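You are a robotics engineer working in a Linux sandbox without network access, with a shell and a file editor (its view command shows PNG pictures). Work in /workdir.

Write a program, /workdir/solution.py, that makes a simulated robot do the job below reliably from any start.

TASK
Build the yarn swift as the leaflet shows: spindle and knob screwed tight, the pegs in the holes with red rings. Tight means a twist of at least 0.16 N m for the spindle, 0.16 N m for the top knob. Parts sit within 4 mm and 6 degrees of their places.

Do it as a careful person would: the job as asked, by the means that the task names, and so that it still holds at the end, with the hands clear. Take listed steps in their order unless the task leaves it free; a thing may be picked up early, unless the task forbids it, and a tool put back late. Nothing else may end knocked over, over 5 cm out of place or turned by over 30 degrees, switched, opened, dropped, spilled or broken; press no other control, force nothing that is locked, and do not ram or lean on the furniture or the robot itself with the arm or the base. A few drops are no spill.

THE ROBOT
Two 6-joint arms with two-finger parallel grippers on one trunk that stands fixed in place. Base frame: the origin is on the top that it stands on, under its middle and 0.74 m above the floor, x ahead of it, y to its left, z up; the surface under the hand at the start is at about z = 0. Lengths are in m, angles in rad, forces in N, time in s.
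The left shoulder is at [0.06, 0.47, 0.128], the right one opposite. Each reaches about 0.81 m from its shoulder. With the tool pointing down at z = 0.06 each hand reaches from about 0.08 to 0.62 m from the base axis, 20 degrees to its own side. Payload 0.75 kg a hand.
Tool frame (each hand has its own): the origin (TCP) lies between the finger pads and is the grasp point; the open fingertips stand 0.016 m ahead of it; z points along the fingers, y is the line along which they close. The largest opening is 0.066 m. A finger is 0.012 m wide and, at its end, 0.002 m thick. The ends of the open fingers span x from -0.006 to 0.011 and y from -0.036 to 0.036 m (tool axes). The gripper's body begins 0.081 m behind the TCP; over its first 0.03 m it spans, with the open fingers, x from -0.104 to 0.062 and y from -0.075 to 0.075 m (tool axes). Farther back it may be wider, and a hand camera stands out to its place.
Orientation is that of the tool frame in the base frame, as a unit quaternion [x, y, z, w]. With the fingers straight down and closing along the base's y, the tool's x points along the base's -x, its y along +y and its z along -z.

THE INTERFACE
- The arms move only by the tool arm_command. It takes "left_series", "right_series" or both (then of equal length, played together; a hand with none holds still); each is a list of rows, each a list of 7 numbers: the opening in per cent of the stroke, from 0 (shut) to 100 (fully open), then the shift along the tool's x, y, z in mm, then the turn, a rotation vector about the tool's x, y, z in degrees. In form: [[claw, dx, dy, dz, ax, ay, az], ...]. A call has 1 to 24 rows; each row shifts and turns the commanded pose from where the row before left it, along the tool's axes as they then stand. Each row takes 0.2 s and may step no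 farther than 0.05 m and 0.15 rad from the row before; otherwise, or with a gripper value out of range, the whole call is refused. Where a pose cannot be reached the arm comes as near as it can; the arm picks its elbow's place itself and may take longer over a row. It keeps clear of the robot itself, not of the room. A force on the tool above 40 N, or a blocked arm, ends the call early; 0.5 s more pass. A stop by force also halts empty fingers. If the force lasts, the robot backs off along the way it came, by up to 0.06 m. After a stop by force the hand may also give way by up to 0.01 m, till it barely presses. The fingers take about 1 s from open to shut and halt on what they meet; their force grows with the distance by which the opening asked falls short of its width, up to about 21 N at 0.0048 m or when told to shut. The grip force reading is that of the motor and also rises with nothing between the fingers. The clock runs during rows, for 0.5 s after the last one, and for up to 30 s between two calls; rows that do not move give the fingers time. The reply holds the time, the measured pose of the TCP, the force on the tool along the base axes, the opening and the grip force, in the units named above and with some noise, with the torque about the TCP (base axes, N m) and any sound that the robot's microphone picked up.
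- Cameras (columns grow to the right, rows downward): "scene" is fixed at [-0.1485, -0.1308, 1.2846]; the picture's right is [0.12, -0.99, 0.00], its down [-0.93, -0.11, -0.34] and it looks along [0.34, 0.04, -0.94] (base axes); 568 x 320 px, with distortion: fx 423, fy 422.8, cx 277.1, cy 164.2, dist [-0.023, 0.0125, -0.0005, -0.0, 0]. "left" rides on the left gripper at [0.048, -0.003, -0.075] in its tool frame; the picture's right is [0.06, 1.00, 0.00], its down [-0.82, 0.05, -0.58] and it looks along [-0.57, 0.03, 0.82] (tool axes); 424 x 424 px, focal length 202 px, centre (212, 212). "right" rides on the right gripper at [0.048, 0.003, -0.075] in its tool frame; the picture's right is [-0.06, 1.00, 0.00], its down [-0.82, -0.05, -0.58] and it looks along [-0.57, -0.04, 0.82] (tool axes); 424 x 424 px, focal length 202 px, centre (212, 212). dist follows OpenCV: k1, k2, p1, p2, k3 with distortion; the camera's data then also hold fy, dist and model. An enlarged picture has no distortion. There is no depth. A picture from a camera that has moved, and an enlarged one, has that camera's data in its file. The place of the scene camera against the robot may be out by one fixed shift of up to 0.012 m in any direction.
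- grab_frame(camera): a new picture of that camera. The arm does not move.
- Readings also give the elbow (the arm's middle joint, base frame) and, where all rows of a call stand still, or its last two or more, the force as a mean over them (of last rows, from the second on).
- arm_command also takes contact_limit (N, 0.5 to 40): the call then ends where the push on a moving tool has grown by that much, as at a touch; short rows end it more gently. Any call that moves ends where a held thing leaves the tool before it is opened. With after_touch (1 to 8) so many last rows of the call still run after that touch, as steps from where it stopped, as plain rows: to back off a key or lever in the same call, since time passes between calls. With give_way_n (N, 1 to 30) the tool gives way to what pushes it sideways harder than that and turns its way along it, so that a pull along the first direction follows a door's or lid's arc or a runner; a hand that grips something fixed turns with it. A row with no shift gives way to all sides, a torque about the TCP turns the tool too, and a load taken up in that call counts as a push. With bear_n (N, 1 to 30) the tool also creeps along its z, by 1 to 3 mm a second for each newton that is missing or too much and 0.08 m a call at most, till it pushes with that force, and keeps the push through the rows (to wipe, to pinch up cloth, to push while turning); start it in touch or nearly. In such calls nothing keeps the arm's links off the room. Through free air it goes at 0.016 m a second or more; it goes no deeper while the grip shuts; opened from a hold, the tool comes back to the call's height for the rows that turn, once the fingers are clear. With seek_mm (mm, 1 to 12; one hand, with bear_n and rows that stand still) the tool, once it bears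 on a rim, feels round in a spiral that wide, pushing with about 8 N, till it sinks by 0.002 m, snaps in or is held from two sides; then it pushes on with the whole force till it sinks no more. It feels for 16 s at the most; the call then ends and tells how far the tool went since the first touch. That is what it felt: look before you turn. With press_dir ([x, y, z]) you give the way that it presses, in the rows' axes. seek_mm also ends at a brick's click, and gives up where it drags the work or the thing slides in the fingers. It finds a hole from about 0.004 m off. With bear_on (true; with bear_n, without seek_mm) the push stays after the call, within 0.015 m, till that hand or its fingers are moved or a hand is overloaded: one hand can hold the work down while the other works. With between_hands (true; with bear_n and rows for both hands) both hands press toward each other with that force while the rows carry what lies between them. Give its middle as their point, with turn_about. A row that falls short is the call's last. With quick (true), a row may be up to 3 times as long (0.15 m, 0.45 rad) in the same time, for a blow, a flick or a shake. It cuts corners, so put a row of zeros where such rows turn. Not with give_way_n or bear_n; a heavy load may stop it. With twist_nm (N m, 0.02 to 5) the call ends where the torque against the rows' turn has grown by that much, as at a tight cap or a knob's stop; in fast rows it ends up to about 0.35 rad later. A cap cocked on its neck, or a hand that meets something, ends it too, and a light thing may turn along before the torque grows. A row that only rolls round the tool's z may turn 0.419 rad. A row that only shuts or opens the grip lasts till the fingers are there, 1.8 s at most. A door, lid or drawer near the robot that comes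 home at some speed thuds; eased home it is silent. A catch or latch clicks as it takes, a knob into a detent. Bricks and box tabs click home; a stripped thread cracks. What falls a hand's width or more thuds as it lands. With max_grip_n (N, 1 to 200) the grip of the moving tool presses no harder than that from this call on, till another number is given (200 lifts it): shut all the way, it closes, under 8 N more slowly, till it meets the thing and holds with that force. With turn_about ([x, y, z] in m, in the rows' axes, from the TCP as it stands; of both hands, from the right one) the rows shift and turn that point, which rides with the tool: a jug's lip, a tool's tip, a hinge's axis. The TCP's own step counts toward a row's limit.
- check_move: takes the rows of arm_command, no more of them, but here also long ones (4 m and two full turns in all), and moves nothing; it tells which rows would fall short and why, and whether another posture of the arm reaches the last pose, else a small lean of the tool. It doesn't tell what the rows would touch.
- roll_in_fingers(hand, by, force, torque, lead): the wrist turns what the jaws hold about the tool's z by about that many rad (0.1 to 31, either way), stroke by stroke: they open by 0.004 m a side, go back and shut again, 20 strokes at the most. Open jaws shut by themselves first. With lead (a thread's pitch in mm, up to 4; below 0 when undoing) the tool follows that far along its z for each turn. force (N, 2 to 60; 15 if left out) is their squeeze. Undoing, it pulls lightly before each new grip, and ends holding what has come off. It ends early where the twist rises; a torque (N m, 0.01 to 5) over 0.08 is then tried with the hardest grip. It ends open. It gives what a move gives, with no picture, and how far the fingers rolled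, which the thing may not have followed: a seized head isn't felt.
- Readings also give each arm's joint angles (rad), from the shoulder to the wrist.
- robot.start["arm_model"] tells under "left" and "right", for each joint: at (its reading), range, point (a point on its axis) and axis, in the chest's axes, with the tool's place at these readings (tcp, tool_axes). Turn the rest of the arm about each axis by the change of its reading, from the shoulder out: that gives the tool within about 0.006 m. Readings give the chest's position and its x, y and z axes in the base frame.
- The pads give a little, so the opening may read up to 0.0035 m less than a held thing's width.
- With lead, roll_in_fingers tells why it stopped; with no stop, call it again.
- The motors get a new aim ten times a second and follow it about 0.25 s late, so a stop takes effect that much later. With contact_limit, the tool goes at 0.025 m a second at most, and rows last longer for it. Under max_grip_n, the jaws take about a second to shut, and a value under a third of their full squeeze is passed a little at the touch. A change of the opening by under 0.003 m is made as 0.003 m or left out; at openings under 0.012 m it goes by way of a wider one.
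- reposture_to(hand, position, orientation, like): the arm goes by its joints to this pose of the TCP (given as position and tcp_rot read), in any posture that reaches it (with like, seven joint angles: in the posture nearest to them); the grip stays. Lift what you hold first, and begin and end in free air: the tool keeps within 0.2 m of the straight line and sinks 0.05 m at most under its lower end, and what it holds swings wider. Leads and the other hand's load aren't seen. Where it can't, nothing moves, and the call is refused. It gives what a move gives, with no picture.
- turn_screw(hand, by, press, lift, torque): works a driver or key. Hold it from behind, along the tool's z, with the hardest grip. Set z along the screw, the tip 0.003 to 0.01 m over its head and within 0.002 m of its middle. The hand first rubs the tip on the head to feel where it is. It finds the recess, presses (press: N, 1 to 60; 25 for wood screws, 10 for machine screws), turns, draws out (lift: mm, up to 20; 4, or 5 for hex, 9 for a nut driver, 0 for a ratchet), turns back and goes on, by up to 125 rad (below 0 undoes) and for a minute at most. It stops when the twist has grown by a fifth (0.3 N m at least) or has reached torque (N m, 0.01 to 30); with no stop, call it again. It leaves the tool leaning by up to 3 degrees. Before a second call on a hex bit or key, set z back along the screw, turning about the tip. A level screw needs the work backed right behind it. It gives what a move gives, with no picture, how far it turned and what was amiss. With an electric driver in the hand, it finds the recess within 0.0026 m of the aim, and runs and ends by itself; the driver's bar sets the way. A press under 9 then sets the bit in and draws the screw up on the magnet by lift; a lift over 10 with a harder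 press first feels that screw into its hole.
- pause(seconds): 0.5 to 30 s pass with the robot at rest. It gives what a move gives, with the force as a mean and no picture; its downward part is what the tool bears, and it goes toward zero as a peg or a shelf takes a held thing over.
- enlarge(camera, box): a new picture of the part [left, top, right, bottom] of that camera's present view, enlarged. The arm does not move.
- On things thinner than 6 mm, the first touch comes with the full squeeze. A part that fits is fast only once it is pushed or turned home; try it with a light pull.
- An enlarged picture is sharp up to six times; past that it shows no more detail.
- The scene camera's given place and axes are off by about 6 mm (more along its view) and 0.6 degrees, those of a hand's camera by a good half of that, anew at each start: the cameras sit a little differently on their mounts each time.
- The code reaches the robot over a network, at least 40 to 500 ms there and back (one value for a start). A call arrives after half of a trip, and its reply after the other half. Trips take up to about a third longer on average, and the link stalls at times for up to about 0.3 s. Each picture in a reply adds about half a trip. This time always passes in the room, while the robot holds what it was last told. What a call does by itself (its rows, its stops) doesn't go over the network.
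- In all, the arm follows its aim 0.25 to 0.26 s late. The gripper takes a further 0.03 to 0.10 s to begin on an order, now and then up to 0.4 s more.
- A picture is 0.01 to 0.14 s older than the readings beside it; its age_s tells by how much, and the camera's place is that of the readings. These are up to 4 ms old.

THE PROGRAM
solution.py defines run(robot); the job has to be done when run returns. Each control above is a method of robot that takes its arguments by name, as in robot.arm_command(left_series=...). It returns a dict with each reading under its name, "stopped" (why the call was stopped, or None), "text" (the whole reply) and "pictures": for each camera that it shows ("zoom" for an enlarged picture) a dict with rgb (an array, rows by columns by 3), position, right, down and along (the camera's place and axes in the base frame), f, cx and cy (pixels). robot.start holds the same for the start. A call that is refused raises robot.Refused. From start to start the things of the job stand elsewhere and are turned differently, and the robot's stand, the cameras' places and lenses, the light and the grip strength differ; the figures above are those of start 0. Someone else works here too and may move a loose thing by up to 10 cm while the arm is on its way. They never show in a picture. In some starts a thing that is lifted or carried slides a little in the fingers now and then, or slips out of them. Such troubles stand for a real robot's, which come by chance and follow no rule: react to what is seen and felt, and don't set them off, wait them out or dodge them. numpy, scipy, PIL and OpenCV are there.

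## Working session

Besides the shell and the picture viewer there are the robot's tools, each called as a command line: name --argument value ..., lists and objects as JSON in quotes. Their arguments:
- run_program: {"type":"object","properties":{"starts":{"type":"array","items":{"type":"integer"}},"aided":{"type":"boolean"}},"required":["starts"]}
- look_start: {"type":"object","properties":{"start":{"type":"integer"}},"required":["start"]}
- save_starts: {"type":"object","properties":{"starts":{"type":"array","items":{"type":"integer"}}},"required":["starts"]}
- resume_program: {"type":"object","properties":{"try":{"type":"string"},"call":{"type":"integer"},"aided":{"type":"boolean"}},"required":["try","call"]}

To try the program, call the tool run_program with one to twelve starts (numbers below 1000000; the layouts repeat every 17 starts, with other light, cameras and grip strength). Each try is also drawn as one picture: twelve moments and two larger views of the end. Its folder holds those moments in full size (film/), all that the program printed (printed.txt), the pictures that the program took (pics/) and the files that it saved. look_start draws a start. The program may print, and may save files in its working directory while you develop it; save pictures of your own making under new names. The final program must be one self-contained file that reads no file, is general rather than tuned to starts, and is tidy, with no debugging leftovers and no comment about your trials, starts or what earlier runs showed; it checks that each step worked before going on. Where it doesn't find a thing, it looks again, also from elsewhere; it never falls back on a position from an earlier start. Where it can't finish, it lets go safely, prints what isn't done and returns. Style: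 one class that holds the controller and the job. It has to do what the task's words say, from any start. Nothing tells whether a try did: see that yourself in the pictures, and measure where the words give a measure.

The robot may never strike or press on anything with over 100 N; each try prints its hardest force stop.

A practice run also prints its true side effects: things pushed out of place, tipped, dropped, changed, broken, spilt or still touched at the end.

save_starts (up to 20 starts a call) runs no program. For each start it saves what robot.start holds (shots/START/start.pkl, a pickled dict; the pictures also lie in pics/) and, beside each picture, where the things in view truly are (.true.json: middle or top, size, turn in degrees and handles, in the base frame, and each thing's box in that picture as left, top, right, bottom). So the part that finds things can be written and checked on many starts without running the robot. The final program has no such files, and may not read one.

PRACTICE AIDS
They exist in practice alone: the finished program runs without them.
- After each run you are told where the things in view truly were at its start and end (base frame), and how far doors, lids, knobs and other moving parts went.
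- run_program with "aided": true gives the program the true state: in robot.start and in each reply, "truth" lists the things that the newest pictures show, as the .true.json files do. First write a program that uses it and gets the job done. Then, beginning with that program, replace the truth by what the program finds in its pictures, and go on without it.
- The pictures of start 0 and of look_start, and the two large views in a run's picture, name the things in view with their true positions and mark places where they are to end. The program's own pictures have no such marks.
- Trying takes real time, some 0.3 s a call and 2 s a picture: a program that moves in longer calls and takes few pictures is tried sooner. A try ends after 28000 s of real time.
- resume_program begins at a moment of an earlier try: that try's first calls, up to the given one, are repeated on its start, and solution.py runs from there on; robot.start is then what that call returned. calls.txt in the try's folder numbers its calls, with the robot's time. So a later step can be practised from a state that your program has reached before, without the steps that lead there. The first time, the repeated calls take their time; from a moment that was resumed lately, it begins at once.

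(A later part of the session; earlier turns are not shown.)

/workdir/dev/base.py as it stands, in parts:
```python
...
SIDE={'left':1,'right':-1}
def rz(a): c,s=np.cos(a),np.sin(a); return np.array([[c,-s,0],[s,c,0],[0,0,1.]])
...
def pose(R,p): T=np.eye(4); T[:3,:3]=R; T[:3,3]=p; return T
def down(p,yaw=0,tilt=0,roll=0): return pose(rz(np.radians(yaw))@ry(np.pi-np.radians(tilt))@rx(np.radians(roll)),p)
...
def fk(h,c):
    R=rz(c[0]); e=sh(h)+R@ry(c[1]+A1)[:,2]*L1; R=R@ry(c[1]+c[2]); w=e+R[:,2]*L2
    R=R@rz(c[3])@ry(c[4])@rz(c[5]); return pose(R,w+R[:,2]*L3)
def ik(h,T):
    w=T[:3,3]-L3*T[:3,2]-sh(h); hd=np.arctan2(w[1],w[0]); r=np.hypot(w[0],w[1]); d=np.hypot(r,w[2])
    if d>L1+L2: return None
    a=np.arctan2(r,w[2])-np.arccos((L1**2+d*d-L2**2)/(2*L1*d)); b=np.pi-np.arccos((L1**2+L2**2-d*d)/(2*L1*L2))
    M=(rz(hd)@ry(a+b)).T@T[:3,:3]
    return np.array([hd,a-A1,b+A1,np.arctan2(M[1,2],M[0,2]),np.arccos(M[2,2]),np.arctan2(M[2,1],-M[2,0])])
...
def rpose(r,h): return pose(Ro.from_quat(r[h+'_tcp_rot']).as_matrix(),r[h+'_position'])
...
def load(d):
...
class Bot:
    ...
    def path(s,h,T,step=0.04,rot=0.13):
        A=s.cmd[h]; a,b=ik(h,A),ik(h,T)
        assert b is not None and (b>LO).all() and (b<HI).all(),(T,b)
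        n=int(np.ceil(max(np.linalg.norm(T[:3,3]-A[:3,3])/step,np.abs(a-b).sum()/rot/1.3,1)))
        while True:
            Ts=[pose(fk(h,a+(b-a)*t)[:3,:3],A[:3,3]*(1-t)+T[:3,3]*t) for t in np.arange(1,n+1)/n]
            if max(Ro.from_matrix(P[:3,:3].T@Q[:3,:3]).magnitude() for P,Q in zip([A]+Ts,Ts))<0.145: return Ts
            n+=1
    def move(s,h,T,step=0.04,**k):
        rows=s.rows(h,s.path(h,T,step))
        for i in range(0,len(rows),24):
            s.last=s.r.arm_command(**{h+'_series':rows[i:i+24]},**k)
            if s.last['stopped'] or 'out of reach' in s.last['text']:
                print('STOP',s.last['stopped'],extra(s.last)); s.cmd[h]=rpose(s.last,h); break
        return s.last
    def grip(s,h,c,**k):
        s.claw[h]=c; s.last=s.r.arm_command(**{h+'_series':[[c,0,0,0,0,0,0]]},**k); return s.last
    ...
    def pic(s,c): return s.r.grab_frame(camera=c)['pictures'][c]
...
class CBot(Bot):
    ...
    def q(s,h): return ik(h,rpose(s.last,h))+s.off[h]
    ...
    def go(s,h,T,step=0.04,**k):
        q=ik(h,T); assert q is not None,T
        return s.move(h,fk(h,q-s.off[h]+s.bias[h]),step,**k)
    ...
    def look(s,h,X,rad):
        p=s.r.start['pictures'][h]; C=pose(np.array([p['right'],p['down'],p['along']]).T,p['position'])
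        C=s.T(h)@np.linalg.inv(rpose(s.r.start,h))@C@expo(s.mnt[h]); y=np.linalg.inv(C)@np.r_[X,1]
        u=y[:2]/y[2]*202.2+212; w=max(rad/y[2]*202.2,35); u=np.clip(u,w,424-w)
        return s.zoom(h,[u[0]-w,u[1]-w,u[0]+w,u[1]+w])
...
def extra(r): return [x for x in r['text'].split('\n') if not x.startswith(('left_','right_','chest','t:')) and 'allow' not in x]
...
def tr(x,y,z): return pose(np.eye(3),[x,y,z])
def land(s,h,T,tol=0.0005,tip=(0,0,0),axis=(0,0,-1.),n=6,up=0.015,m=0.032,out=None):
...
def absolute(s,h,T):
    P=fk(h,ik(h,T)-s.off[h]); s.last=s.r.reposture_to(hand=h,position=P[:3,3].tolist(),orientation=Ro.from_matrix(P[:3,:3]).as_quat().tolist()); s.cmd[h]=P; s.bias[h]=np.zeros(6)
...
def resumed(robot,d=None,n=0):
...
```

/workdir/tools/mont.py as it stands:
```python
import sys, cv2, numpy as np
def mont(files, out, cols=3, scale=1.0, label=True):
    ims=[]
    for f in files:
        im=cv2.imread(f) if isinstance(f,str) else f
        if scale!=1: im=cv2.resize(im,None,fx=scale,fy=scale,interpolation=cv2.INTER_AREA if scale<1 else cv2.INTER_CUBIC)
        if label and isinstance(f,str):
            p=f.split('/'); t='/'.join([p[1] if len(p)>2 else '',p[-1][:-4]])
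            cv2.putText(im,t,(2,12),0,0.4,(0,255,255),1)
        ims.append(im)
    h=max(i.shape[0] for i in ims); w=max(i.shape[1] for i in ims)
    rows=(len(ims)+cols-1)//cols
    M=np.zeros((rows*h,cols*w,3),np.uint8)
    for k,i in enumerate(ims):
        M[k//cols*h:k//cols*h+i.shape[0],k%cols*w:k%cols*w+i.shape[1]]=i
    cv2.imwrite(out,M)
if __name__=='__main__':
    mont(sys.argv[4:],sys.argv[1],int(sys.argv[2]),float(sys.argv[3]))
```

View /workdir/view/a.png

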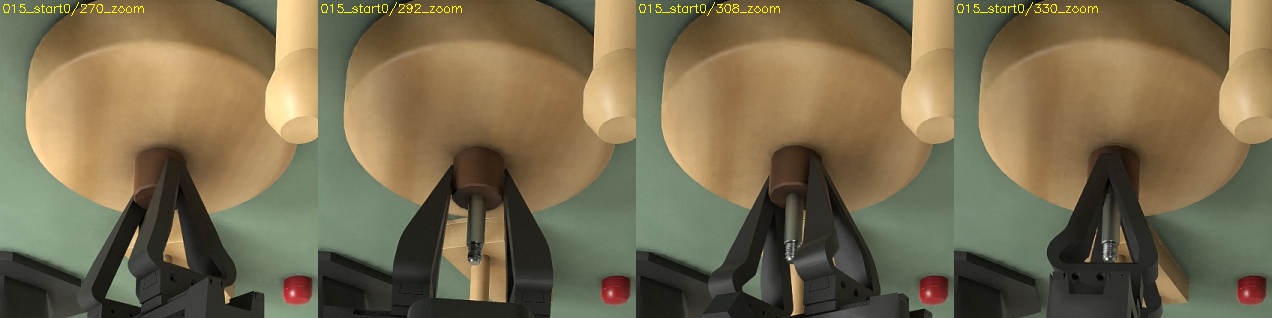

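```bash
cd /workdir; tail -1 runs/015_start0/calls.txt; cat > solution.py <<'EOF'
import sys; sys.path.insert(0,'/workdir/dev')
from base import *
def run(robot):
    b,out,st=resumed(robot)
    F=np.array([0.2310,-0.1510,0.034]); h='right'
    def see(): b.look('left',F+[0,0,0.0],0.09)
    b.grip(h,70); b.move(h,tr(0,0,0.05)@b.cmd[h])
    def at(q7,z):
        T=down([F[0],F[1],z],0); q=ik(h,T); q[5]=q7; return fk(h,q)
    b.absolute(h,at(b.q(h)[5],0.13)); st('abs',h)
    def roll(a,n,dz=0,**k):
        b.last=b.r.arm_command(right_series=[[b.claw[h],0,0,dz*1000/n,0,0,float(np.degrees(a/n))]]*n,**k); b.cmd[h]=b.cmd[h]@pose(rz(a),[0,0,dz])
    q0=np.radians(52-210); roll(q0-b.q(h)[5],14)
    b.land(h,at(q0,0.085),tol=0.001,out=out); b.go(h,at(q0,0.063),0.005); st('down',h)
    def inch(a,n):
        for i in range(n):
            b.last=b.r.arm_command(right_series=[[b.claw[h],0,0,0,0,0,a/2]]*2); print('%.1f %.2f %.0f %.1f %.1f'%(np.degrees(b.q(h)[5]),b.last['right_ft_torque'][2],b.last['right_force'][2],b.last['right_finger_gap']*1000,b.T(h)[2,3]*1000),*extra(b.last),file=out,end=' | ')
        print(file=out)
    b.grip(h,0); st('grip',h); roll(0,2,0.006); st('press',h); see()
    inch(10,30); see(); st('end',h)
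EOF
```

```text
284 471.0 s enlarge
```

resume_program --try "015_start0" --call 284

```text
start 0: the program ran to its end; ended at 540 s after 46 calls; force stops 0; side effects: swift spindle is still touched; picture: runs/016_start0/film.png
truly, at the start (base frame, m): swift foot middle [0.237, -0.147, 0.017], turned 88.0 degrees; thick washer middle [0.53, 0.14, 0.004], turned -84.0 degrees; pale arm middle [0.417, -0.111, 0.021], turned -86.0 degrees; dark arm middle [0.481, -0.106, 0.021], turned -86.0 degrees; yarn peg middle [0.304, 0.094, 0.061], turned 70.0 degrees; yarn peg middle [0.27, 0.0, 0.061], turned 70.0 degrees; yarn peg middle [0.244, -0.303, 0.061], turned 115.0 degrees; yarn peg middle [0.287, -0.394, 0.061], turned 115.0 degrees; spindle middle [0.253, 0.215, 0.015], turned -112.0 degrees; top knob middle [0.389, -0.392, 0.012], turned -100.0 degrees; spindle rack middle [0.287, 0.047, 0.012], turned -110.0 degrees; arm rest middle [0.449, -0.108, 0.006], turned -86.0 degrees; peg holder middle [0.266, -0.349, 0.012], turned -65.0 degrees; leaflet middle [0.638, -0.136, 0.133], turned -87.0 degrees
truly, at the end (base frame, m): swift foot middle [0.237, -0.163, 0.017], turned 81.0 degrees; thick washer middle [0.53, 0.14, 0.004], turned -84.0 degrees; pale arm middle [0.417, -0.111, 0.021], turned -86.0 degrees; dark arm middle [0.481, -0.106, 0.021], turned -86.0 degrees; yarn peg middle [0.304, 0.094, 0.061], turned 70.0 degrees; yarn peg middle [0.27, 0.0, 0.061], turned 70.0 degrees; yarn peg middle [0.244, -0.303, 0.061], turned 115.0 degrees; yarn peg middle [0.287, -0.394, 0.061], turned 115.0 degrees; spindle middle [0.237, -0.163, 0.059], turned -16.0 degrees; top knob middle [0.389, -0.392, 0.012], turned -100.0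 degrees; spindle rack middle [0.287, 0.047, 0.012], turned -110.0 degrees; peg holder middle [0.266, -0.349, 0.012], turned -65.0 degrees; arm rest middle [0.449, -0.108, 0.006], turned -86.0 degrees; leaflet middle [0.638, -0.136, 0.133], turned -87.0 degrees
```

```bash
cd /workdir; cat runs/016_start0/out.txt
```

```text
abs t 476.6 [ 228.6 -154.9  116.2] q7 0.9 0.0462 0.2 [-0.5, 1.0, -2.1] [0.06, -0.04, -0.04] []
land [(2.2, 2.0), (1.3, 0.3), (1.7, -0.1), (1.4, -1.1), (0.6, 1.5), (0.9, -0.4)] [0.1 0.9 0.4]
down t 496.1 [ 229.9 -151.1   64.2] q7 -2.76 0.0462 0.1 [1.0, -0.2, 1.2] [-0.06, -0.01, 0.0] []
grip t 497.6 [ 230.4 -151.6   63.4] q7 -2.76 0.0282 21.1 [0.6, 0.6, 5.4] [-0.05, 0.06, 0.02] []
press t 498.9 [ 230.5 -151.4   62.9] q7 -2.75 0.0282 21.1 [-1.8, -6.3, 15.6] [-0.18, 0.11, 0.04] []
-148.4 0.10 16 28.2 62.1 | -138.5 0.10 10 28.2 62.0 | -128.4 0.08 11 28.2 62.0 | -118.6 0.05 11 28.2 61.9 | -108.3 0.02 11 28.2 61.9 | -98.6 0.07 12 28.2 61.6 | -88.6 0.09 12 28.2 61.6 | -78.3 0.07 8 28.2 61.5 | -68.2 0.01 8 28.2 61.8 | -58.2 0.04 6 28.2 61.7 | -48.5 0.17 7 28.2 61.7 | -38.5 0.28 7 28.2 61.6 | -28.9 0.36 8 28.2 61.3 | -18.7 0.32 7 28.8 60.5 | -8.1 0.22 6 28.8 59.5 | 1.4 0.29 5 28.2 59.0 | 11.1 0.35 6 28.8 58.6 | 21.1 0.25 5 28.8 58.5 | 30.9 0.30 4 28.2 58.1 | 41.3 0.38 4 28.5 57.7 | 51.3 0.23 8 28.2 57.7 | 61.1 0.21 6 28.2 57.7 | 71.7 0.14 3 27.3 57.4 | 81.7 0.23 4 26.1 57.2 | 92.1 0.07 2 24.6 57.5 | 101.4 0.12 2 21.6 57.3 | 112.3 0.01 -1 0.0 57.6 stopped in row 2 (right hand): the held thing left the tool; the commanded pose is now the measured one | 121.1 0.12 1 0.0 57.6 | 131.5 0.13 4 0.0 58.5 | 141.5 0.11 3 0.0 58.7 | 
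end t 539.5 [ 225.1 -142.5   58.7] q7 2.47 0.0 16.5 [3.6, 3.7, 3.3] [-0.18, 0.07, 0.11] []
```

```bash
cd /workdir; cat runs/005_start0/solution.py; cat dev/sfm.py | head -60; cat > solution.py <<'EOF'
import sys; sys.path.insert(0,'/workdir/dev')
from base import *
import re
def run(robot):
    b=Bot(robot); out=open('out.txt','w',1); np.set_printoptions(precision=3,suppress=True,linewidth=200)
    h='right'; b.move('left',down([0.3,0.4,0.28],0))
    def probe(tag,A,B,full=False):
        c=b.cmd[h]; Ts=[A]+[pose(A[:3,:3],A[:3,3]+(B-A[:3,3])*t) for t in np.arange(1,24)/23]
        rows=b.rows(h,Ts); b.cmd[h]=c
        r=robot.check_move(right_series=rows); t=[x for x in r['text'].split('\n')]
        if full: print({k:v for k,v in r.items() if k!='text'},r['text'],file=out)
        m=re.search(r'[Rr]ows? (\d+)',r['text']); 
        print(tag,Ts[int(m.group(1))-1][:3,3] if m else None,r['text'][:160].replace('\n',' / '),file=out)
    P=np.array
    probe('box to post z.05',down([0.23,0,0.05],180-25),P([0.0,0,0.05]),True)
    for z in (0.02,0.12,0.25,0.35):
        probe('cam to post from front z%g'%z,down([0.23,0,z],0),P([0.0,0,z]))
        probe('box to post from right z%g'%z,down([0.0,-0.25,z],90),P([0.0,-0.02,z]))
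        probe('rail to post from right z%g'%z,down([0.0,-0.25,z],0),P([0.0,-0.02,z]))
    for z in (0.02,0.12):
        probe('cam to own base z%g'%z,down([0.33,-0.47,z],0),P([0.1,-0.47,z]))
        probe('rail to own base z%g'%z,down([0.33,-0.47,z],90),P([0.1,-0.47,z]))
    probe('table',down([0.3,-0.2,0.03],0),P([0.3,-0.2,-0.016]))
    b.move('left',down([0.28,0.05,0.25],0))
    probe('rail to rail',down([0.28,-0.25,0.25],0),P([0.28,-0.02,0.25]))
    b.move(h,down([0.3,-0.3,0.25],0))
    b.move('left',down([0.28,0.0,0.25],-90,80))
    probe('tip to tip',down([0.28,-0.1,0.25],90,80),P([0.28,0.015,0.25]))
    probe('tip to tip crossed',down([0.28,-0.1,0.25],90,80)@pose(rz(1.57),[0,0,0]),P([0.28,0.038,0.25]))
    b.move('left',down([0.3,0.4,0.28],0))
    b.move(h,down([0.3,-0.2,0.25],140,30)); b.pic(h)
    b.move('left',down([0.33,0.2,0.25],-120,40)); b.move(h,down([0.3,-0.3,0.1],0)@tr(0,0,-0.1)); b.pic('left')
EOF
```

```text
import sys; sys.path.insert(0,'/workdir/dev')
from base import *
def run(robot):
    b=Bot(robot); rng=np.random.default_rng(1)
    park={'left':down([0.2,0.5,0.28],0),'right':down([0.2,-0.55,0.28],0)}
    park={'left':down([0.32,0.45,0.28],0),'right':down([0.32,-0.55,0.28],0)}
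    b.move('left',park['left']); b.move('right',park['right']); b.pic('scene')
    b.zoom('scene',[142,80,426,240])
    for h in ['right','left']:
        n=0
        while n<(30 if h=='right' else 22):
            p=np.array([rng.uniform(0.15,0.38),rng.uniform(-0.4,0.08) if h=='right' else rng.uniform(-0.12,0.3),rng.uniform(0.16,0.26)])
            hd=np.degrees(np.arctan2(p[1]-0.47*SIDE[h],p[0]-0.06))
            T=down(p,hd+rng.uniform(-120,120),rng.uniform(-35,20)*(n%2),rng.uniform(-20,20)*(n%2))
            c=ik(h,T)
            if c is None or (c<LO+.1).any() or (c>HI-.1).any() or c[2]<0.45 or np.hypot(p[0],p[1])<0.2: continue
            if np.abs(c-ik(h,b.cmd[h])).max()>1.3: continue
            n+=1
            b.move(h,T); b.still(h); b.pic(h)
            print(h,np.round(c,2),np.round(canon(h,b.last[h+'_joint angles'])-c,4),np.round((np.array(b.last[h+'_position'])-p)*1000,1))
        b.move(h,park[h])
import sys; sys.path.insert(0,'/workdir/dev')
from base import *
from scipy.sparse import lil_matrix, coo_matrix
from scipy.sparse.linalg import spsolve
np.set_printoptions(precision=2,suppress=True,linewidth=200)
def views(d):
    L=load(d); V=[]; last=None
    for n,k,r,dt,tag in L:
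        if 't' in r: last=r
        if n=='grab_frame' and k['camera']!='scene':
            h=k['camera']; p=r['pictures'][h]
            V.append(dict(h=h,im=p['rgb'],C=pose(np.array([p['right'],p['down'],p['along']]).T,p['position']),T=rpose(last,h),q=canon(h,last[h+'_joint angles']),r=last))
            U,_,W=np.linalg.svd(V[-1]['C'][:3,:3]); V[-1]['C'][:3,:3]=U@W
    return V
def tracks(V):
    sift=cv2.SIFT_create(contrastThreshold=0.012)
    for h in SIDE:
        m=np.median([v['im'].max(2) for v in V if v['h']==h],0); sd=np.percentile([v['im'].max(2) for v in V if v['h']==h],85,axis=0)
        mask=cv2.erode((sd>95).astype(np.uint8),np.ones((9,9)))
        mask[:150]=1
        for v in V:
            if v['h']==h:
                kp,de=sift.detectAndCompute(cv2.cvtColor(v['im'],cv2.COLOR_RGB2GRAY),mask)
                v['x']=(np.array([k.pt for k in kp])+0.5-0.25-212)/202.2; de=np.sqrt(de/de.sum(1,keepdims=True)); v['de']=de
    par={}
    def find(a):
        while par.setdefault(a,a)!=a: a=par[a]
        return a
    for i in range(len(V)):
        for j in range(i):
            a,b=V[i],V[j]; S=a['de']@b['de'].T
            o=np.argsort(-S,1)[:,:2]; d=np.sqrt(np.maximum(2-2*np.take_along_axis(S,o,1),0))
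            g=np.where((d[:,0]<0.75*d[:,1])&(S.argmax(0)[o[:,0]]==np.arange(len(S))))[0]
            if len(g)<12: continue
            xa,xb=a['x'][g],b['x'][o[g,0]]
            ra=np.c_[xa,np.ones(len(g))]@a['C'][:3,:3].T; rb=np.c_[xb,np.ones(len(g))]@b['C'][:3,:3].T
            n=np.cross(ra,rb); n/=np.linalg.norm(n,axis=1,keepdims=True)
            ok=np.abs(n@(a['C'][:3,3]-b['C'][:3,3]))<0.04
            if ok.sum()<12: continue
            g,xa,xb=g[ok],xa[ok],xb[ok]
            E,m=cv2.findEssentialMat(xa,xb,np.eye(3),cv2.RANSAC,0.999,0.8/202)
            if m is None or m.sum()<12: continue
            for k in g[m.ravel()>0]: par[find((i,tuple(np.round(a['x'][k],4))))]=find((j,tuple(np.round(b['x'][o[k,0]],4))))
    G={}
    for a in list(par): G.setdefault(find(a),[]).append(a)
    obs=[];X=[]
    for g in G.values():
        if len(g)<3 or len({a[0] for a in g})<len(g): continue
        A=np.zeros((3,3));B=np.zeros(3)
        for i,x in g:
            d=V[i]['C'][:3,:3]@np.r_[x,1]; d/=np.linalg.norm(d); P=np.eye(3)-np.outer(d,d); A+=P;B+=P@V[i]['C'][:3,3]
        if np.linalg.eigvalsh(A)[0]<0.03: continue
        p=np.linalg.solve(A,B)
        if np.linalg.norm(p)>1.2 or any((np.linalg.inv(V[i]['C'])@np.r_[p,1])[2]<0.1 for i,x in g): continue
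        obs+=[(i,len(X),*x) for i,x in g]; X.append(p)
    return np.array(obs),np.array(X)
def skew(v): return np.stack([np.stack([0*v[:,0],-v[:,2],v[:,1]],1),np.stack([v[:,2],0*v[:,0],-v[:,0]],1),np.stack([-v[:,1],v[:,0],0*v[:,0]],1)],1)
def ba(V,obs,X):
    C=np.array([v['C'] for v in V]); C0=C.copy(); X=X.copy(); ci,pi=obs[:,0].astype(int),obs[:,1].astype(int); n=len(V)
    for it in range(40):
```

run_program --starts '[0]'

```text
start 0: the program ran to its end; ended at 60 s after 33 calls; force stops 0; side effects: none; picture: runs/017_start0/film.png
truly, at the start (base frame, m): swift foot middle [0.237, -0.147, 0.017], turned 88.0 degrees; thick washer middle [0.53, 0.14, 0.004], turned -84.0 degrees; pale arm middle [0.417, -0.111, 0.021], turned -86.0 degrees; dark arm middle [0.481, -0.106, 0.021], turned -86.0 degrees; yarn peg middle [0.304, 0.094, 0.061], turned 70.0 degrees; yarn peg middle [0.27, 0.0, 0.061], turned 70.0 degrees; yarn peg middle [0.244, -0.303, 0.061], turned 115.0 degrees; yarn peg middle [0.287, -0.394, 0.061], turned 115.0 degrees; spindle middle [0.253, 0.215, 0.015], turned -112.0 degrees; top knob middle [0.389, -0.392, 0.012], turned -100.0 degrees; spindle rack middle [0.287, 0.047, 0.012], turned -110.0 degrees; arm rest middle [0.449, -0.108, 0.006], turned -86.0 degrees; peg holder middle [0.266, -0.349, 0.012], turned -65.0 degrees; leaflet middle [0.638, -0.136, 0.133], turned -87.0 degrees
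truly, at the end (base frame, m): swift foot middle [0.237, -0.147, 0.017], turned 88.0 degrees; thick washer middle [0.53, 0.14, 0.004], turned -84.0 degrees; pale arm middle [0.417, -0.111, 0.021], turned -86.0 degrees; dark arm middle [0.481, -0.106, 0.021], turned -86.0 degrees; yarn peg middle [0.304, 0.094, 0.061], turned 70.0 degrees; yarn peg middle [0.27, 0.0, 0.061], turned 70.0 degrees; yarn peg middle [0.244, -0.303, 0.061], turned 115.0 degrees; yarn peg middle [0.287, -0.394, 0.061], turned 115.0 degrees; spindle middle [0.253, 0.215, 0.015], turned -112.0 degrees; top knob middle [0.389, -0.392, 0.012], turned -100.0 degrees; peg holder middle [0.266, -0.349, 0.012], turned -65.0 degrees; spindle rack middle [0.287, 0.047, 0.012], turned -110.0 degrees; arm rest middle [0.449, -0.108, 0.006], turned -86.0 degrees; eye white middle [0.298, 0.429, 0.006], turned -90.0 degrees; lid frame middle [0.413, 0.455, 0.015], turned -90.0 degrees; frame rest middle [0.413, 0.455, 0.005], turned -90.0 degrees
```

```bash
cd /workdir; cat runs/017_start0/out.txt | cut -c1-700;  python3 tools/mont.py view/a.png 2 1.3 $(ls runs/017_start0/pics/*.png | grep -v 000_)
```

```text
{'stopped': None, 'right hand would fall short': "row 8, 9, 10, 11, 12, 13, 14, 15, 16, 17, 18, 19, 20, 21, 22, 23, 24 (row 8: the arm would meet the robot's body; short by 0.011 m and 0.0 rad; no clear posture reaches the last pose from here)", 'pictures': {}} right hand would fall short: row 8, 9, 10, 11, 12, 13, 14, 15, 16, 17, 18, 19, 20, 21, 22, 23, 24 (row 8: the arm would meet the robot's body; short by 0.011 m and 0.0 rad; no clear posture reaches the last pose from here)
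box to post z.05 [0.16 0.   0.05] right hand would fall short: row 8, 9, 10, 11, 12, 13, 14, 15, 16, 17, 18, 19, 20, 21, 22, 23, 24 (row 8: the arm would meet the robot's body; short by 0.011 m 
cam to post from front z0.02 [0.16 0.   0.02] right hand would fall short: row 8, 9, 10, 11, 12, 13, 14, 15, 16, 17, 18, 19, 20, 21, 22, 23, 24 (row 8: the arm would meet the robot's body; short by 0.009 m 
box to post from right z0.02 [ 0.   -0.25  0.02] right hand would fall short: row 1, 2, 3, 4, 5, 6, 7, 8, 9, 10, 11, 12, 13, 14, 15, 16, 17, 18, 19, 20, 21, 22, 23, 24 (row 1: the arm would meet the robot's bo
rail to post from right z0.02 [ 0.   -0.25  0.02] right hand would fall short: row 1, 2, 3, 4, 5, 6, 7, 8, 9, 10, 11, 12, 13, 14, 15, 16, 17, 18, 19, 20, 21, 22, 23, 24 (row 1: the arm would meet the robot's bo
cam to post from front z0.12 [0.16 0.   0.12] right hand would fall short: row 8, 9, 10, 11, 12, 13, 14, 15, 16, 17, 18, 19, 20, 21, 22, 23, 24 (row 8: the arm would meet the robot's body; short by 0.011 m 
box to post from right z0.12 [ 0.   -0.25  0.12] right hand would fall short: row 1, 2, 3, 4, 5, 6, 7, 8, 9, 10, 11, 12, 13, 14, 15, 16, 17, 18, 19, 20, 21, 22, 23, 24 (row 1: the arm would meet the robot's bo
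rail to post from right z0.12 [ 0.   -0.25  0.12] right hand would fall short: row 1, 2, 3, 4, 5, 6, 7, 8, 9, 10, 11, 12, 13, 14, 15, 16, 17, 18, 19, 20, 21, 22, 23, 24 (row 1: the arm would meet the robot's bo
cam to post from front z0.25 [0.16 0.   0.25] right hand would fall short: row 8, 9, 10, 11, 12, 13, 14, 15, 16, 17, 18, 19, 20, 21, 22, 23, 24 (row 8: the arm would meet the robot's body; short by 0.013 m 
box to post from right z0.25 [ 0.   -0.25  0.25] right hand would fall short: row 1, 2, 3, 4, 5, 6, 7, 8, 9, 10, 11, 12, 13, 14, 15, 16, 17, 18, 19, 20, 21, 22, 23, 24 (row 1: the arm would meet the robot's bo
rail to post from right z0.25 [ 0.   -0.25  0.25] right hand would fall short: row 1, 2, 3, 4, 5, 6, 7, 8, 9, 10, 11, 12, 13, 14, 15, 16, 17, 18, 19, 20, 21, 22, 23, 24 (row 1: the arm would meet the robot's bo
cam to post from front z0.35 [0.23 0.   0.35] right hand would fall short: row 1, 2, 3, 4, 5, 6, 7, 8, 9, 10, 11, 12, 13, 14, 15, 16, 17, 18, 19, 20, 21, 22, 23, 24 (row 1: joint 5 at its end (1 is at the s
box to post from right z0.35 [ 0.   -0.25  0.35] right hand would fall short: row 1, 2, 3, 4, 5, 6, 7, 8, 9, 10, 11, 12, 13, 14, 15, 16, 17, 18, 19, 20, 21, 22, 23, 24 (row 1: the arm would meet the robot's bo
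rail to post from right z0.35 [ 0.   -0.25  0.35] right hand would fall short: row 1, 2, 3, 4, 5, 6, 7, 8, 9, 10, 11, 12, 13, 14, 15, 16, 17, 18, 19, 20, 21, 22, 23, 24 (row 1: the arm would meet the robot's bo
cam to own base z0.02 [ 0.19 -0.47  0.02] right hand would fall short: row 15, 16, 17, 18, 19, 20, 21, 22, 23, 24 (row 15: the arm would meet the robot's body; short by 0.006 m and 0.0 rad; no clear pos
rail to own base z0.02 [ 0.22 -0.47  0.02] right hand would fall short: row 12, 13, 14, 15, 16, 17, 18, 19, 20, 21, 22, 23, 24 (row 12: the arm would meet the robot's body; short by 0.009 m and 0.0 rad; 
cam to own base z0.12 [ 0.12 -0.47  0.12] right hand would fall short: row 22, 23, 24 (row 22: the arm would meet the robot's body; short by 0.007 m and 0.0 rad; no clear posture reaches the last pose f
rail to own base z0.12 [ 0.15 -0.47  0.12] right hand would fall short: row 19, 20, 21, 22, 23, 24 (row 19: the arm would meet the robot's body; short by 0.008 m and 0.0 rad; no clear posture reaches the
table None every row is in reach
rail to rail [ 0.28 -0.02  0.25] right hand would fall short: row 24 (row 24: the arm would meet the other arm; short by 0.006 m and 0.0 rad; no clear posture reaches the last pose from here; i
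tip to tip None every row is in reach
tip to tip crossed None every row is in reach
```

View /workdir/view/a.png

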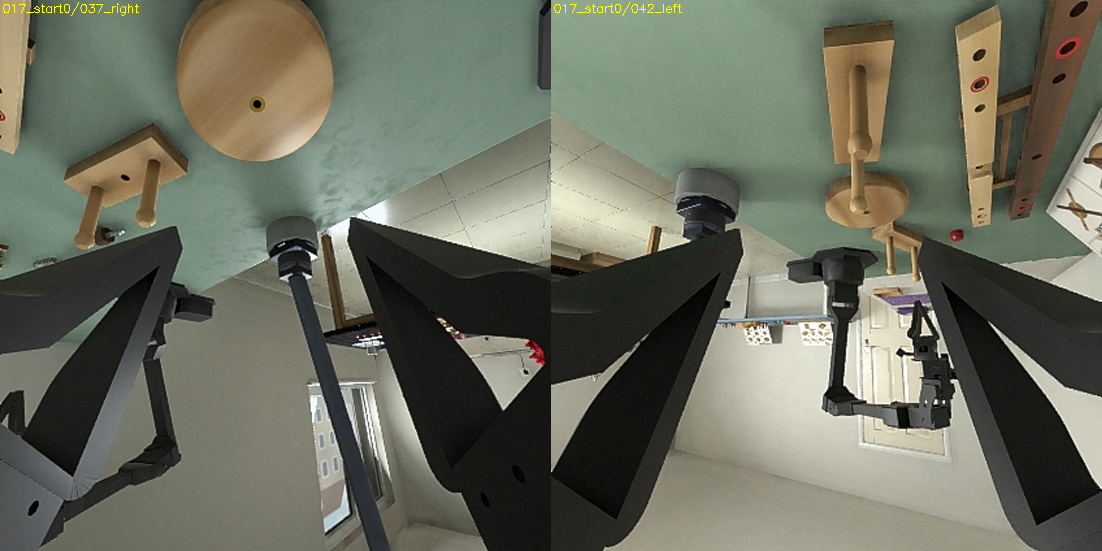

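```bash
cd /workdir; cat > solution.py <<'EOF'
import sys; sys.path.insert(0,'/workdir/dev')
from base import *
import re
def run(robot):
    b=Bot(robot); out=open('out.txt','w',1); np.set_printoptions(precision=3,suppress=True,linewidth=200)
    h='right'; b.move('left',down([0.3,0.4,0.28],0))
    def probe(tag,A,B):
        c=b.cmd[h]; Ts=[A]+[pose(A[:3,:3],A[:3,3]+(B-A[:3,3])*t) for t in np.arange(1,24)/23]
        rows=b.rows(h,Ts); b.cmd[h]=c
        try: r=robot.check_move(right_series=rows)
        except robot.Refused as e: print(tag,'refused',e,file=out); return
        m=re.search(r'\(row (\d+): ([^;]*); short by ([\d.]+)',r['text'])
        if m: 
            T=Ts[int(m.group(1))-1]; d=(B-A[:3,3]); d/=np.linalg.norm(d); p=T[:3,3]-d*float(m.group(3))
            print(tag,'row',m.group(1),p,'wrist',p-T[:3,2]*0.2,m.group(2)[-22:],file=out)
        else: print(tag,r['text'][:60],file=out)
    P=np.array
    for y in (0.05,-0.05,-0.1,-0.15,-0.2,-0.25,-0.3,-0.35): probe('down y%g'%y,down([0.25,y,0.015],40),P([0.0,y,0.015]))
    for t in (15,30,45,60): probe('tilt %g toward -x'%t,down([0.25,-0.085,0.012],180,t),P([0.02,-0.085,0.012]))
    for t in (30,45): probe('tilt -%g toward -x'%t,down([0.25,-0.085,0.012],0,-t),P([0.02,-0.085,0.012]))
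    for t in (30,45,60): probe('tilt %g toward +x'%t,down([0.4,-0.1,0.07],0,t),P([0.15,-0.1,0.07]))
    for y in (-0.1,-0.2): probe('high y%g'%y,down([0.25,y,0.25],40),P([0.0,y,0.25]))
    for x in (0.2,0.25,0.3): probe('tool to +y, x%g'%x,down([x,-0.1,0.1],90,60),P([x,0.25,0.1]))
    for y in (-0.4,-0.55,-0.6): probe('base y%g'%y,down([0.3,y,0.015],0),P([0.07,y,0.015]))
EOF
```

```text
(no output)
```

run_program --starts '[1]'

```text
start 1: the program ran to its end; ended at 10 s after 26 calls; force stops 0; side effects: none; picture: runs/018_start1/film.png
truly, at the start (base frame, m): swift foot middle [0.269, -0.144, 0.017], turned -108.0 degrees; thick washer middle [0.099, -0.085, 0.004], turned 175.0 degrees; pale arm middle [0.426, -0.11, 0.021], turned -93.0 degrees; dark arm middle [0.487, -0.342, 0.016], turned 91.0 degrees; yarn peg middle [0.297, 0.117, 0.061], turned 99.0 degrees; yarn peg middle [0.313, 0.018, 0.061], turned 99.0 degrees; yarn peg middle [0.258, -0.303, 0.061], turned 114.0 degrees; yarn peg middle [0.298, -0.395, 0.061], turned 114.0 degrees; spindle middle [0.406, 0.176, 0.015], turned 12.0 degrees; top knob middle [0.369, -0.433, 0.012], turned 13.0 degrees; spindle rack middle [0.305, 0.067, 0.012], turned -81.0 degrees; peg holder middle [0.278, -0.349, 0.012], turned -66.0 degrees; arm rest middle [0.457, -0.111, 0.006], turned -93.0 degrees; leaflet middle [0.632, -0.158, 0.133], turned -92.0 degrees
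truly, at the end (base frame, m): swift foot middle [0.269, -0.144, 0.017], turned -108.0 degrees; thick washer middle [0.099, -0.085, 0.004], turned 175.0 degrees; pale arm middle [0.426, -0.11, 0.021], turned -93.0 degrees; dark arm middle [0.487, -0.342, 0.016], turned 91.0 degrees; yarn peg middle [0.297, 0.117, 0.061], turned 99.0 degrees; yarn peg middle [0.313, 0.018, 0.061], turned 99.0 degrees; yarn peg middle [0.258, -0.303, 0.061], turned 114.0 degrees; yarn peg middle [0.298, -0.395, 0.061], turned 114.0 degrees; spindle middle [0.406, 0.176, 0.015], turned 12.0 degrees; top knob middle [0.369, -0.433, 0.012], turned 13.0 degrees; peg holder middle [0.278, -0.349, 0.012], turned -66.0 degrees; eye white middle [0.298, 0.429, 0.006], turned -90.0 degrees; lid frame middle [0.413, 0.455, 0.015], turned -90.0 degrees; frame rest middle [0.413, 0.455, 0.005], turned -90.0 degrees; arm rest middle [0.457, -0.111, 0.006], turned -93.0 degrees; iris middle [0.298, 0.53, 0.006], turned 90.0 degrees
```

```bash
cd /workdir; cat runs/018_start1/out.txt | cut -c1-200
```

```text
down y0.05 row 8 [0.181 0.05  0.015] wrist [0.181 0.05  0.215]  meet the robot's body
down y-0.05 row 10 [ 0.159 -0.05   0.015] wrist [ 0.159 -0.05   0.215]  meet the robot's body
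down y-0.1 row 11 [ 0.147 -0.1    0.015] wrist [ 0.147 -0.1    0.215]  meet the robot's body
down y-0.15 row 12 [ 0.136 -0.15   0.015] wrist [ 0.136 -0.15   0.215]  meet the robot's body
down y-0.2 row 13 [ 0.124 -0.2    0.015] wrist [ 0.124 -0.2    0.215]  meet the robot's body
down y-0.25 row 15 [ 0.111 -0.25   0.015] wrist [ 0.111 -0.25   0.215]  meet the robot's body
down y-0.3 row 16 [ 0.099 -0.3    0.015] wrist [ 0.099 -0.3    0.215]  meet the robot's body
down y-0.35 row 12 [ 0.144 -0.35   0.015] wrist [ 0.144 -0.35   0.215]  meet the robot's body
tilt 15 toward -x row 17 [ 0.099 -0.085  0.012] wrist [ 0.151 -0.085  0.205]  meet the robot's body
tilt 30 toward -x row 22 [ 0.051 -0.085  0.012] wrist [ 0.151 -0.085  0.185]  meet the robot's body
tilt 45 toward -x row 1 [ 0.336 -0.085  0.012] wrist [ 0.477 -0.085  0.153] (1 is at the shoulder)
tilt 60 toward -x row 1 [ 0.335 -0.085  0.012] wrist [ 0.508 -0.085  0.112] (1 is at the shoulder)
tilt -30 toward -x row 22 [ 0.051 -0.085  0.012] wrist [ 0.151 -0.085  0.185]  meet the robot's body
tilt -45 toward -x row 23 [ 0.041 -0.085  0.012] wrist [ 0.182 -0.085  0.153]  meet the robot's body
tilt 30 toward +x row 16 [ 0.246 -0.1    0.07 ] wrist [ 0.146 -0.1    0.243]  meet the robot's body
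tilt 45 toward +x row 12 [ 0.288 -0.1    0.07 ] wrist [ 0.147 -0.1    0.211]  meet the robot's body
tilt 60 toward +x row 9 [ 0.319 -0.1    0.07 ] wrist [ 0.146 -0.1    0.17 ]  meet the robot's body
high y-0.1 row 11 [ 0.149 -0.1    0.25 ] wrist [ 0.149 -0.1    0.45 ]  meet the robot's body
high y-0.2 row 13 [ 0.127 -0.2    0.25 ] wrist [ 0.127 -0.2    0.45 ]  meet the robot's body
tool to +y, x0.2 every row is in reach
tool to +y, x0.25 every row is in reach
tool to +y, x0.3 every row is in reach
base y-0.4 row 12 [ 0.195 -0.4    0.015] wrist [ 0.195 -0.4    0.215]  meet the robot's body
base y-0.55 row 12 [ 0.198 -0.55   0.015] wrist [ 0.198 -0.55   0.215]  meet the robot's body
base y-0.6 row 14 [ 0.182 -0.6    0.015] wrist [ 0.182 -0.6    0.215]  meet the robot's body
```

```bash
cd /workdir; sed -n 60,100p dev/sfm.py; cat dev/fitmodel.py; cat start0/pics/000_right.json; python3 - <<'EOF'
import pickle,numpy as np,sys
sys.path.insert(0,'dev')
from base import *
np.set_printoptions(precision=5,suppress=True,linewidth=200)
for s in (0,1,6,17,30):
    st=pickle.load(open(f'shots/{s}/start.pkl','rb'))
    for h in SIDE:
        p=st['pictures'][h]; C=pose(np.array([p['right'],p['down'],p['along']]).T,p['position'])
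        print(s,h,(np.linalg.inv(rpose(st,h))@C)[:3].ravel(),p['f'],p['cx'],st[h+'_position'])
EOF
```

```text
    for it in range(40):
        R=C[ci,:3,:3]; d=X[pi]-C[ci,:3,3]; y=np.einsum('nji,nj->ni',R,d); r=(y[:,:2]/y[:,2:]-obs[:,2:])*202
        s=max(0.5,20*0.7**it); w=1/np.sqrt(1+(r**2).sum(1)/s**2)/max(s,0.5)
        P=np.zeros((len(y),2,3)); P[:,0,0]=P[:,1,1]=1/y[:,2]; P[:,:,2]=-y[:,:2]/y[:,2:]**2; P=202*P@R.transpose(0,2,1)
        J=np.concatenate([-P,P@skew(d),P],2)*w[:,None,None]
        cols=np.c_[ci[:,None]*6+np.arange(6),6*n+pi[:,None]*3+np.arange(3)]
        Js=coo_matrix((J.ravel(),(np.repeat(np.arange(2*len(y)),9),np.repeat(cols,2,0).ravel())),shape=(2*len(y),6*n+3*len(X))).tocsr()
        pw=np.r_[np.tile([1/0.03]*3+[1/0.2]*3,n),np.zeros(3*len(X))]**2
        pr=np.r_[np.c_[C[:,:3,3]-C0[:,:3,3],Ro.from_matrix(C[:,:3,:3]@C0[:,:3,:3].transpose(0,2,1)).as_rotvec()].ravel(),np.zeros(3*len(X))]
        from scipy.sparse import diags
        H=(Js.T@Js+diags(pw+100)).tocsc(); dx=-spsolve(H,Js.T@(r*w[:,None]).ravel()+pw*pr)
        dc=dx[:6*n].reshape(n,6); C[:,:3,3]+=dc[:,:3]; C[:,:3,:3]=Ro.from_rotvec(dc[:,3:]).as_matrix()@C[:,:3,:3]; X+=dx[6*n:].reshape(-1,3)
    e=np.linalg.norm(r,axis=1); print('median px',np.median(e),'inl',(e<1).mean(),len(X))
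    Hi=np.linalg.inv(H.toarray())[:6*n,:6*n]
    return C,X,np.bincount(ci[e<1],minlength=n),e,Hi
if __name__=='__main__':
    for d in sys.argv[1:]:
        V=views(d); obs,X=tracks(V); C,X,cnt,e,Hi=ba(V,obs,X)
        pickle.dump((V,obs,X,C,cnt,e,Hi),open(d+'/sfm.pkl','wb')); print(cnt)
import sys; sys.path.insert(0,'/workdir/dev')
from sfm import *
from scipy.optimize import least_squares
def expo(v): return pose(Ro.from_rotvec(v[3:]).as_matrix(),v[:3])
def grav(h,q):
    # rough gravity torque on each joint
    def U(q):
        R=rz(q[0]); e=R@ry(q[1]+A1)[:,2]*L1; R=R@ry(q[1]+q[2]); w=e+R[:,2]*L2; T=fk(h,q)
        return 9.81*(0.8*e[2]*0.7+0.8*(e[2]+w[2])/2+0.9*((T@[-0.0,0,-0.11,1])[2]))
    return np.array([-(U(q+1e-4*d)-U(q-1e-4*d))/2e-4 for d in np.eye(6)])
for d in sys.argv[1:]:
    V,obs,X,C,cnt,e,Hi=pickle.load(open(d+'/sfm.pkl','rb'))
    good=np.where(cnt>=12)[0]; ix=(good[:,None]*6+np.arange(6)).ravel(); W=np.linalg.cholesky(np.linalg.inv(Hi[np.ix_(ix,ix)]*0.2+np.diag(np.tile([1e-4**2]*3+[5e-4**2]*3,len(good))))).T
    for v in V: v['qq']=ik(v['h'],v['T']); v['g']=grav(v['h'],v['qq']); v['M']=np.linalg.inv(fk(v['h'],v['qq']))@v['C']
    for v,u in zip(V[1:],V): v['dir']=np.sign(v['qq']-u['qq'])
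    V[0]['dir']=np.zeros(6)
    names=['off','mount','sag','gain','lash','base','shift','link','tool']
    sig=dict(off=[.05]*6,mount=[.004]*3+[.008]*3,sag=[.01]*6,gain=[.02]*6,lash=[.01]*6,base=[.01]*3+[.01]*3,shift=[.01]*3+[1e-9]*3,link=[.003]*6,tool=[.005]*3+[1e-9]*3)
    for use in [['off','mount','shift'],['off','mount','base'],['off','mount','shift','link'],['off','mount','shift','sag'],['off','mount','shift','lash'],['off','mount','shift','gain']]:
        def unpack(x): 
            P={h:{n:np.zeros(6) for n in names} for h in SIDE}; k=7
            for h in SIDE:
                for n in use: P[h][n]=x[k:k+6]*sig[n]; k+=6
            return P
        def res(x,raw=False):
            P=unpack(x); G=expo(x[:6]*0.01); out=[]
            for i in good:
                v=V[i];p=P[v['h']]; S=pose(np.eye(3),sh(v['h']))
                c=S@expo(p['base']+p['shift'])@np.linalg.inv(S)@fk(v['h'],v['qq']+p['off']+p['sag']*v['g']+p['gain']*(v['qq']-[0,0,1.5,0,1.5,0])+p['lash']*v['dir'])@v['M']@expo(p['mount'])
                q=v['qq']; R1=rz(q[0]); R2=R1@ry(q[1]+A1); R3=R1@ry(q[1]+q[2]); c[:3,3]+=R2[:,2]*p['link'][0]+R3[:,2]*p['link'][1]+R1[:,0]*p['link'][2]+R1[:,1]*p['link'][3]; c=G@c; c[:3,3]*=1+x[6]*0.01
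                out.append(np.r_[c[:3,3]-C[i,:3,3],Ro.from_matrix(c[:3,:3]@C[i,:3,:3].T).as_rotvec()])
            out=np.array(out)
            return out if raw else np.r_[W@out.ravel(),x[7:],x[:7]*0.01]
        x=np.zeros(7+12*len(use))
        for it in range(5):
            r=res(x); J=np.array([(res(x+1e-4*d)-r)/1e-4 for d in np.eye(len(x))]).T
            w=1/np.sqrt(1+r**2/9) if it>1 else np.ones(len(r)); x=x-np.linalg.lstsq(J*w[:,None],r*w,rcond=None)[0]
        class s: pass
        s.x=x; r=res(x); s.cost=(9*np.log(1+r**2/9)).sum(); o=res(s.x,True); k=cnt[good]>40
        print(use[2:],'cost',round(s.cost),'n',len(ix),'rms mm %.2f deg %.3f'%(o[k,:3].std(0).mean()*1000,np.degrees(o[k,3:].std(0).mean())))
        if len(use)==3:
            for h,p in unpack(s.x).items(): print('   ',h,*[f'{n} {p[n]*1000}' for n in use])
{"position": [0.3113, -0.2096, 0.2958], "right": [0.0537, 0.9985, -0.0128], "down": [0.8265, -0.0372, 0.5617], "along": [0.5603, -0.0409, -0.8273], "f": 202.2, "cx": 212.0, "cy": 212.0, "age_s": 0.095}0 left [ 0.06219 -0.81726 -0.57287  0.04763  0.99808  0.05111  0.03548 -0.00231  0.00034 -0.57399  0.81884 -0.07559] 202.2 212.0 [0.2878, 0.0221, 0.2412]
0 right [-0.05979 -0.81715 -0.57324  0.04868  0.99824 -0.04895 -0.03442  0.00299 -0.00009 -0.57433  0.81868 -0.07437] 202.2 212.0 [0.3588, -0.2132, 0.2207]
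1 left [ 0.059   -0.81701 -0.57362  0.04789  0.99824  0.04903  0.03288 -0.00257  0.00134 -0.57463  0.81846 -0.07539] 202.2 212.0 [0.2809, 0.0653, 0.2703]
1 right [-0.06022 -0.81703 -0.5734   0.04809  0.99818 -0.04884 -0.03515  0.00254  0.00069 -0.57454  0.81849 -0.07448] 202.2 212.0 [0.3449, -0.2361, 0.2542]
6 left [ 0.06173 -0.81698 -0.57326  0.04764  0.99813  0.05017  0.03601 -0.00282 -0.00061 -0.57443  0.8185  -0.0754 ] 202.2 212.0 [0.3337, 0.115, 0.218]
6 right [-0.05908 -0.81734 -0.57326  0.04857  0.99817 -0.04824 -0.03424  0.00343  0.00036 -0.57428  0.81861 -0.07478] 202.2 212.0 [0.3164, -0.1557, 0.2194]
17 left [ 0.06049 -0.81714 -0.57327  0.04773  0.99815  0.04993  0.03429 -0.00228  0.00064 -0.57427  0.81862 -0.07498] 202.2 212.0 [0.2844, 0.0528, 0.2708]
17 right [-0.05969 -0.81675 -0.57385  0.04794  0.99825 -0.04862 -0.03461  0.00219  0.00031 -0.57487  0.81821 -0.07457] 202.2 212.0 [0.3414, -0.2408, 0.2546]
30 left [ 0.06252 -0.8157  -0.575    0.04802  0.99802  0.05148  0.03542 -0.00353  0.00063 -0.57619  0.81731 -0.07537] 202.2 212.0 [0.2881, -0.0042, 0.2212]
30 right [-0.05771 -0.81517 -0.57637  0.04759  0.99839 -0.04748 -0.0328   0.00334 -0.0007  -0.57732  0.81655 -0.07435] 202.2 212.0 [0.3004, -0.4353, 0.3466]
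```

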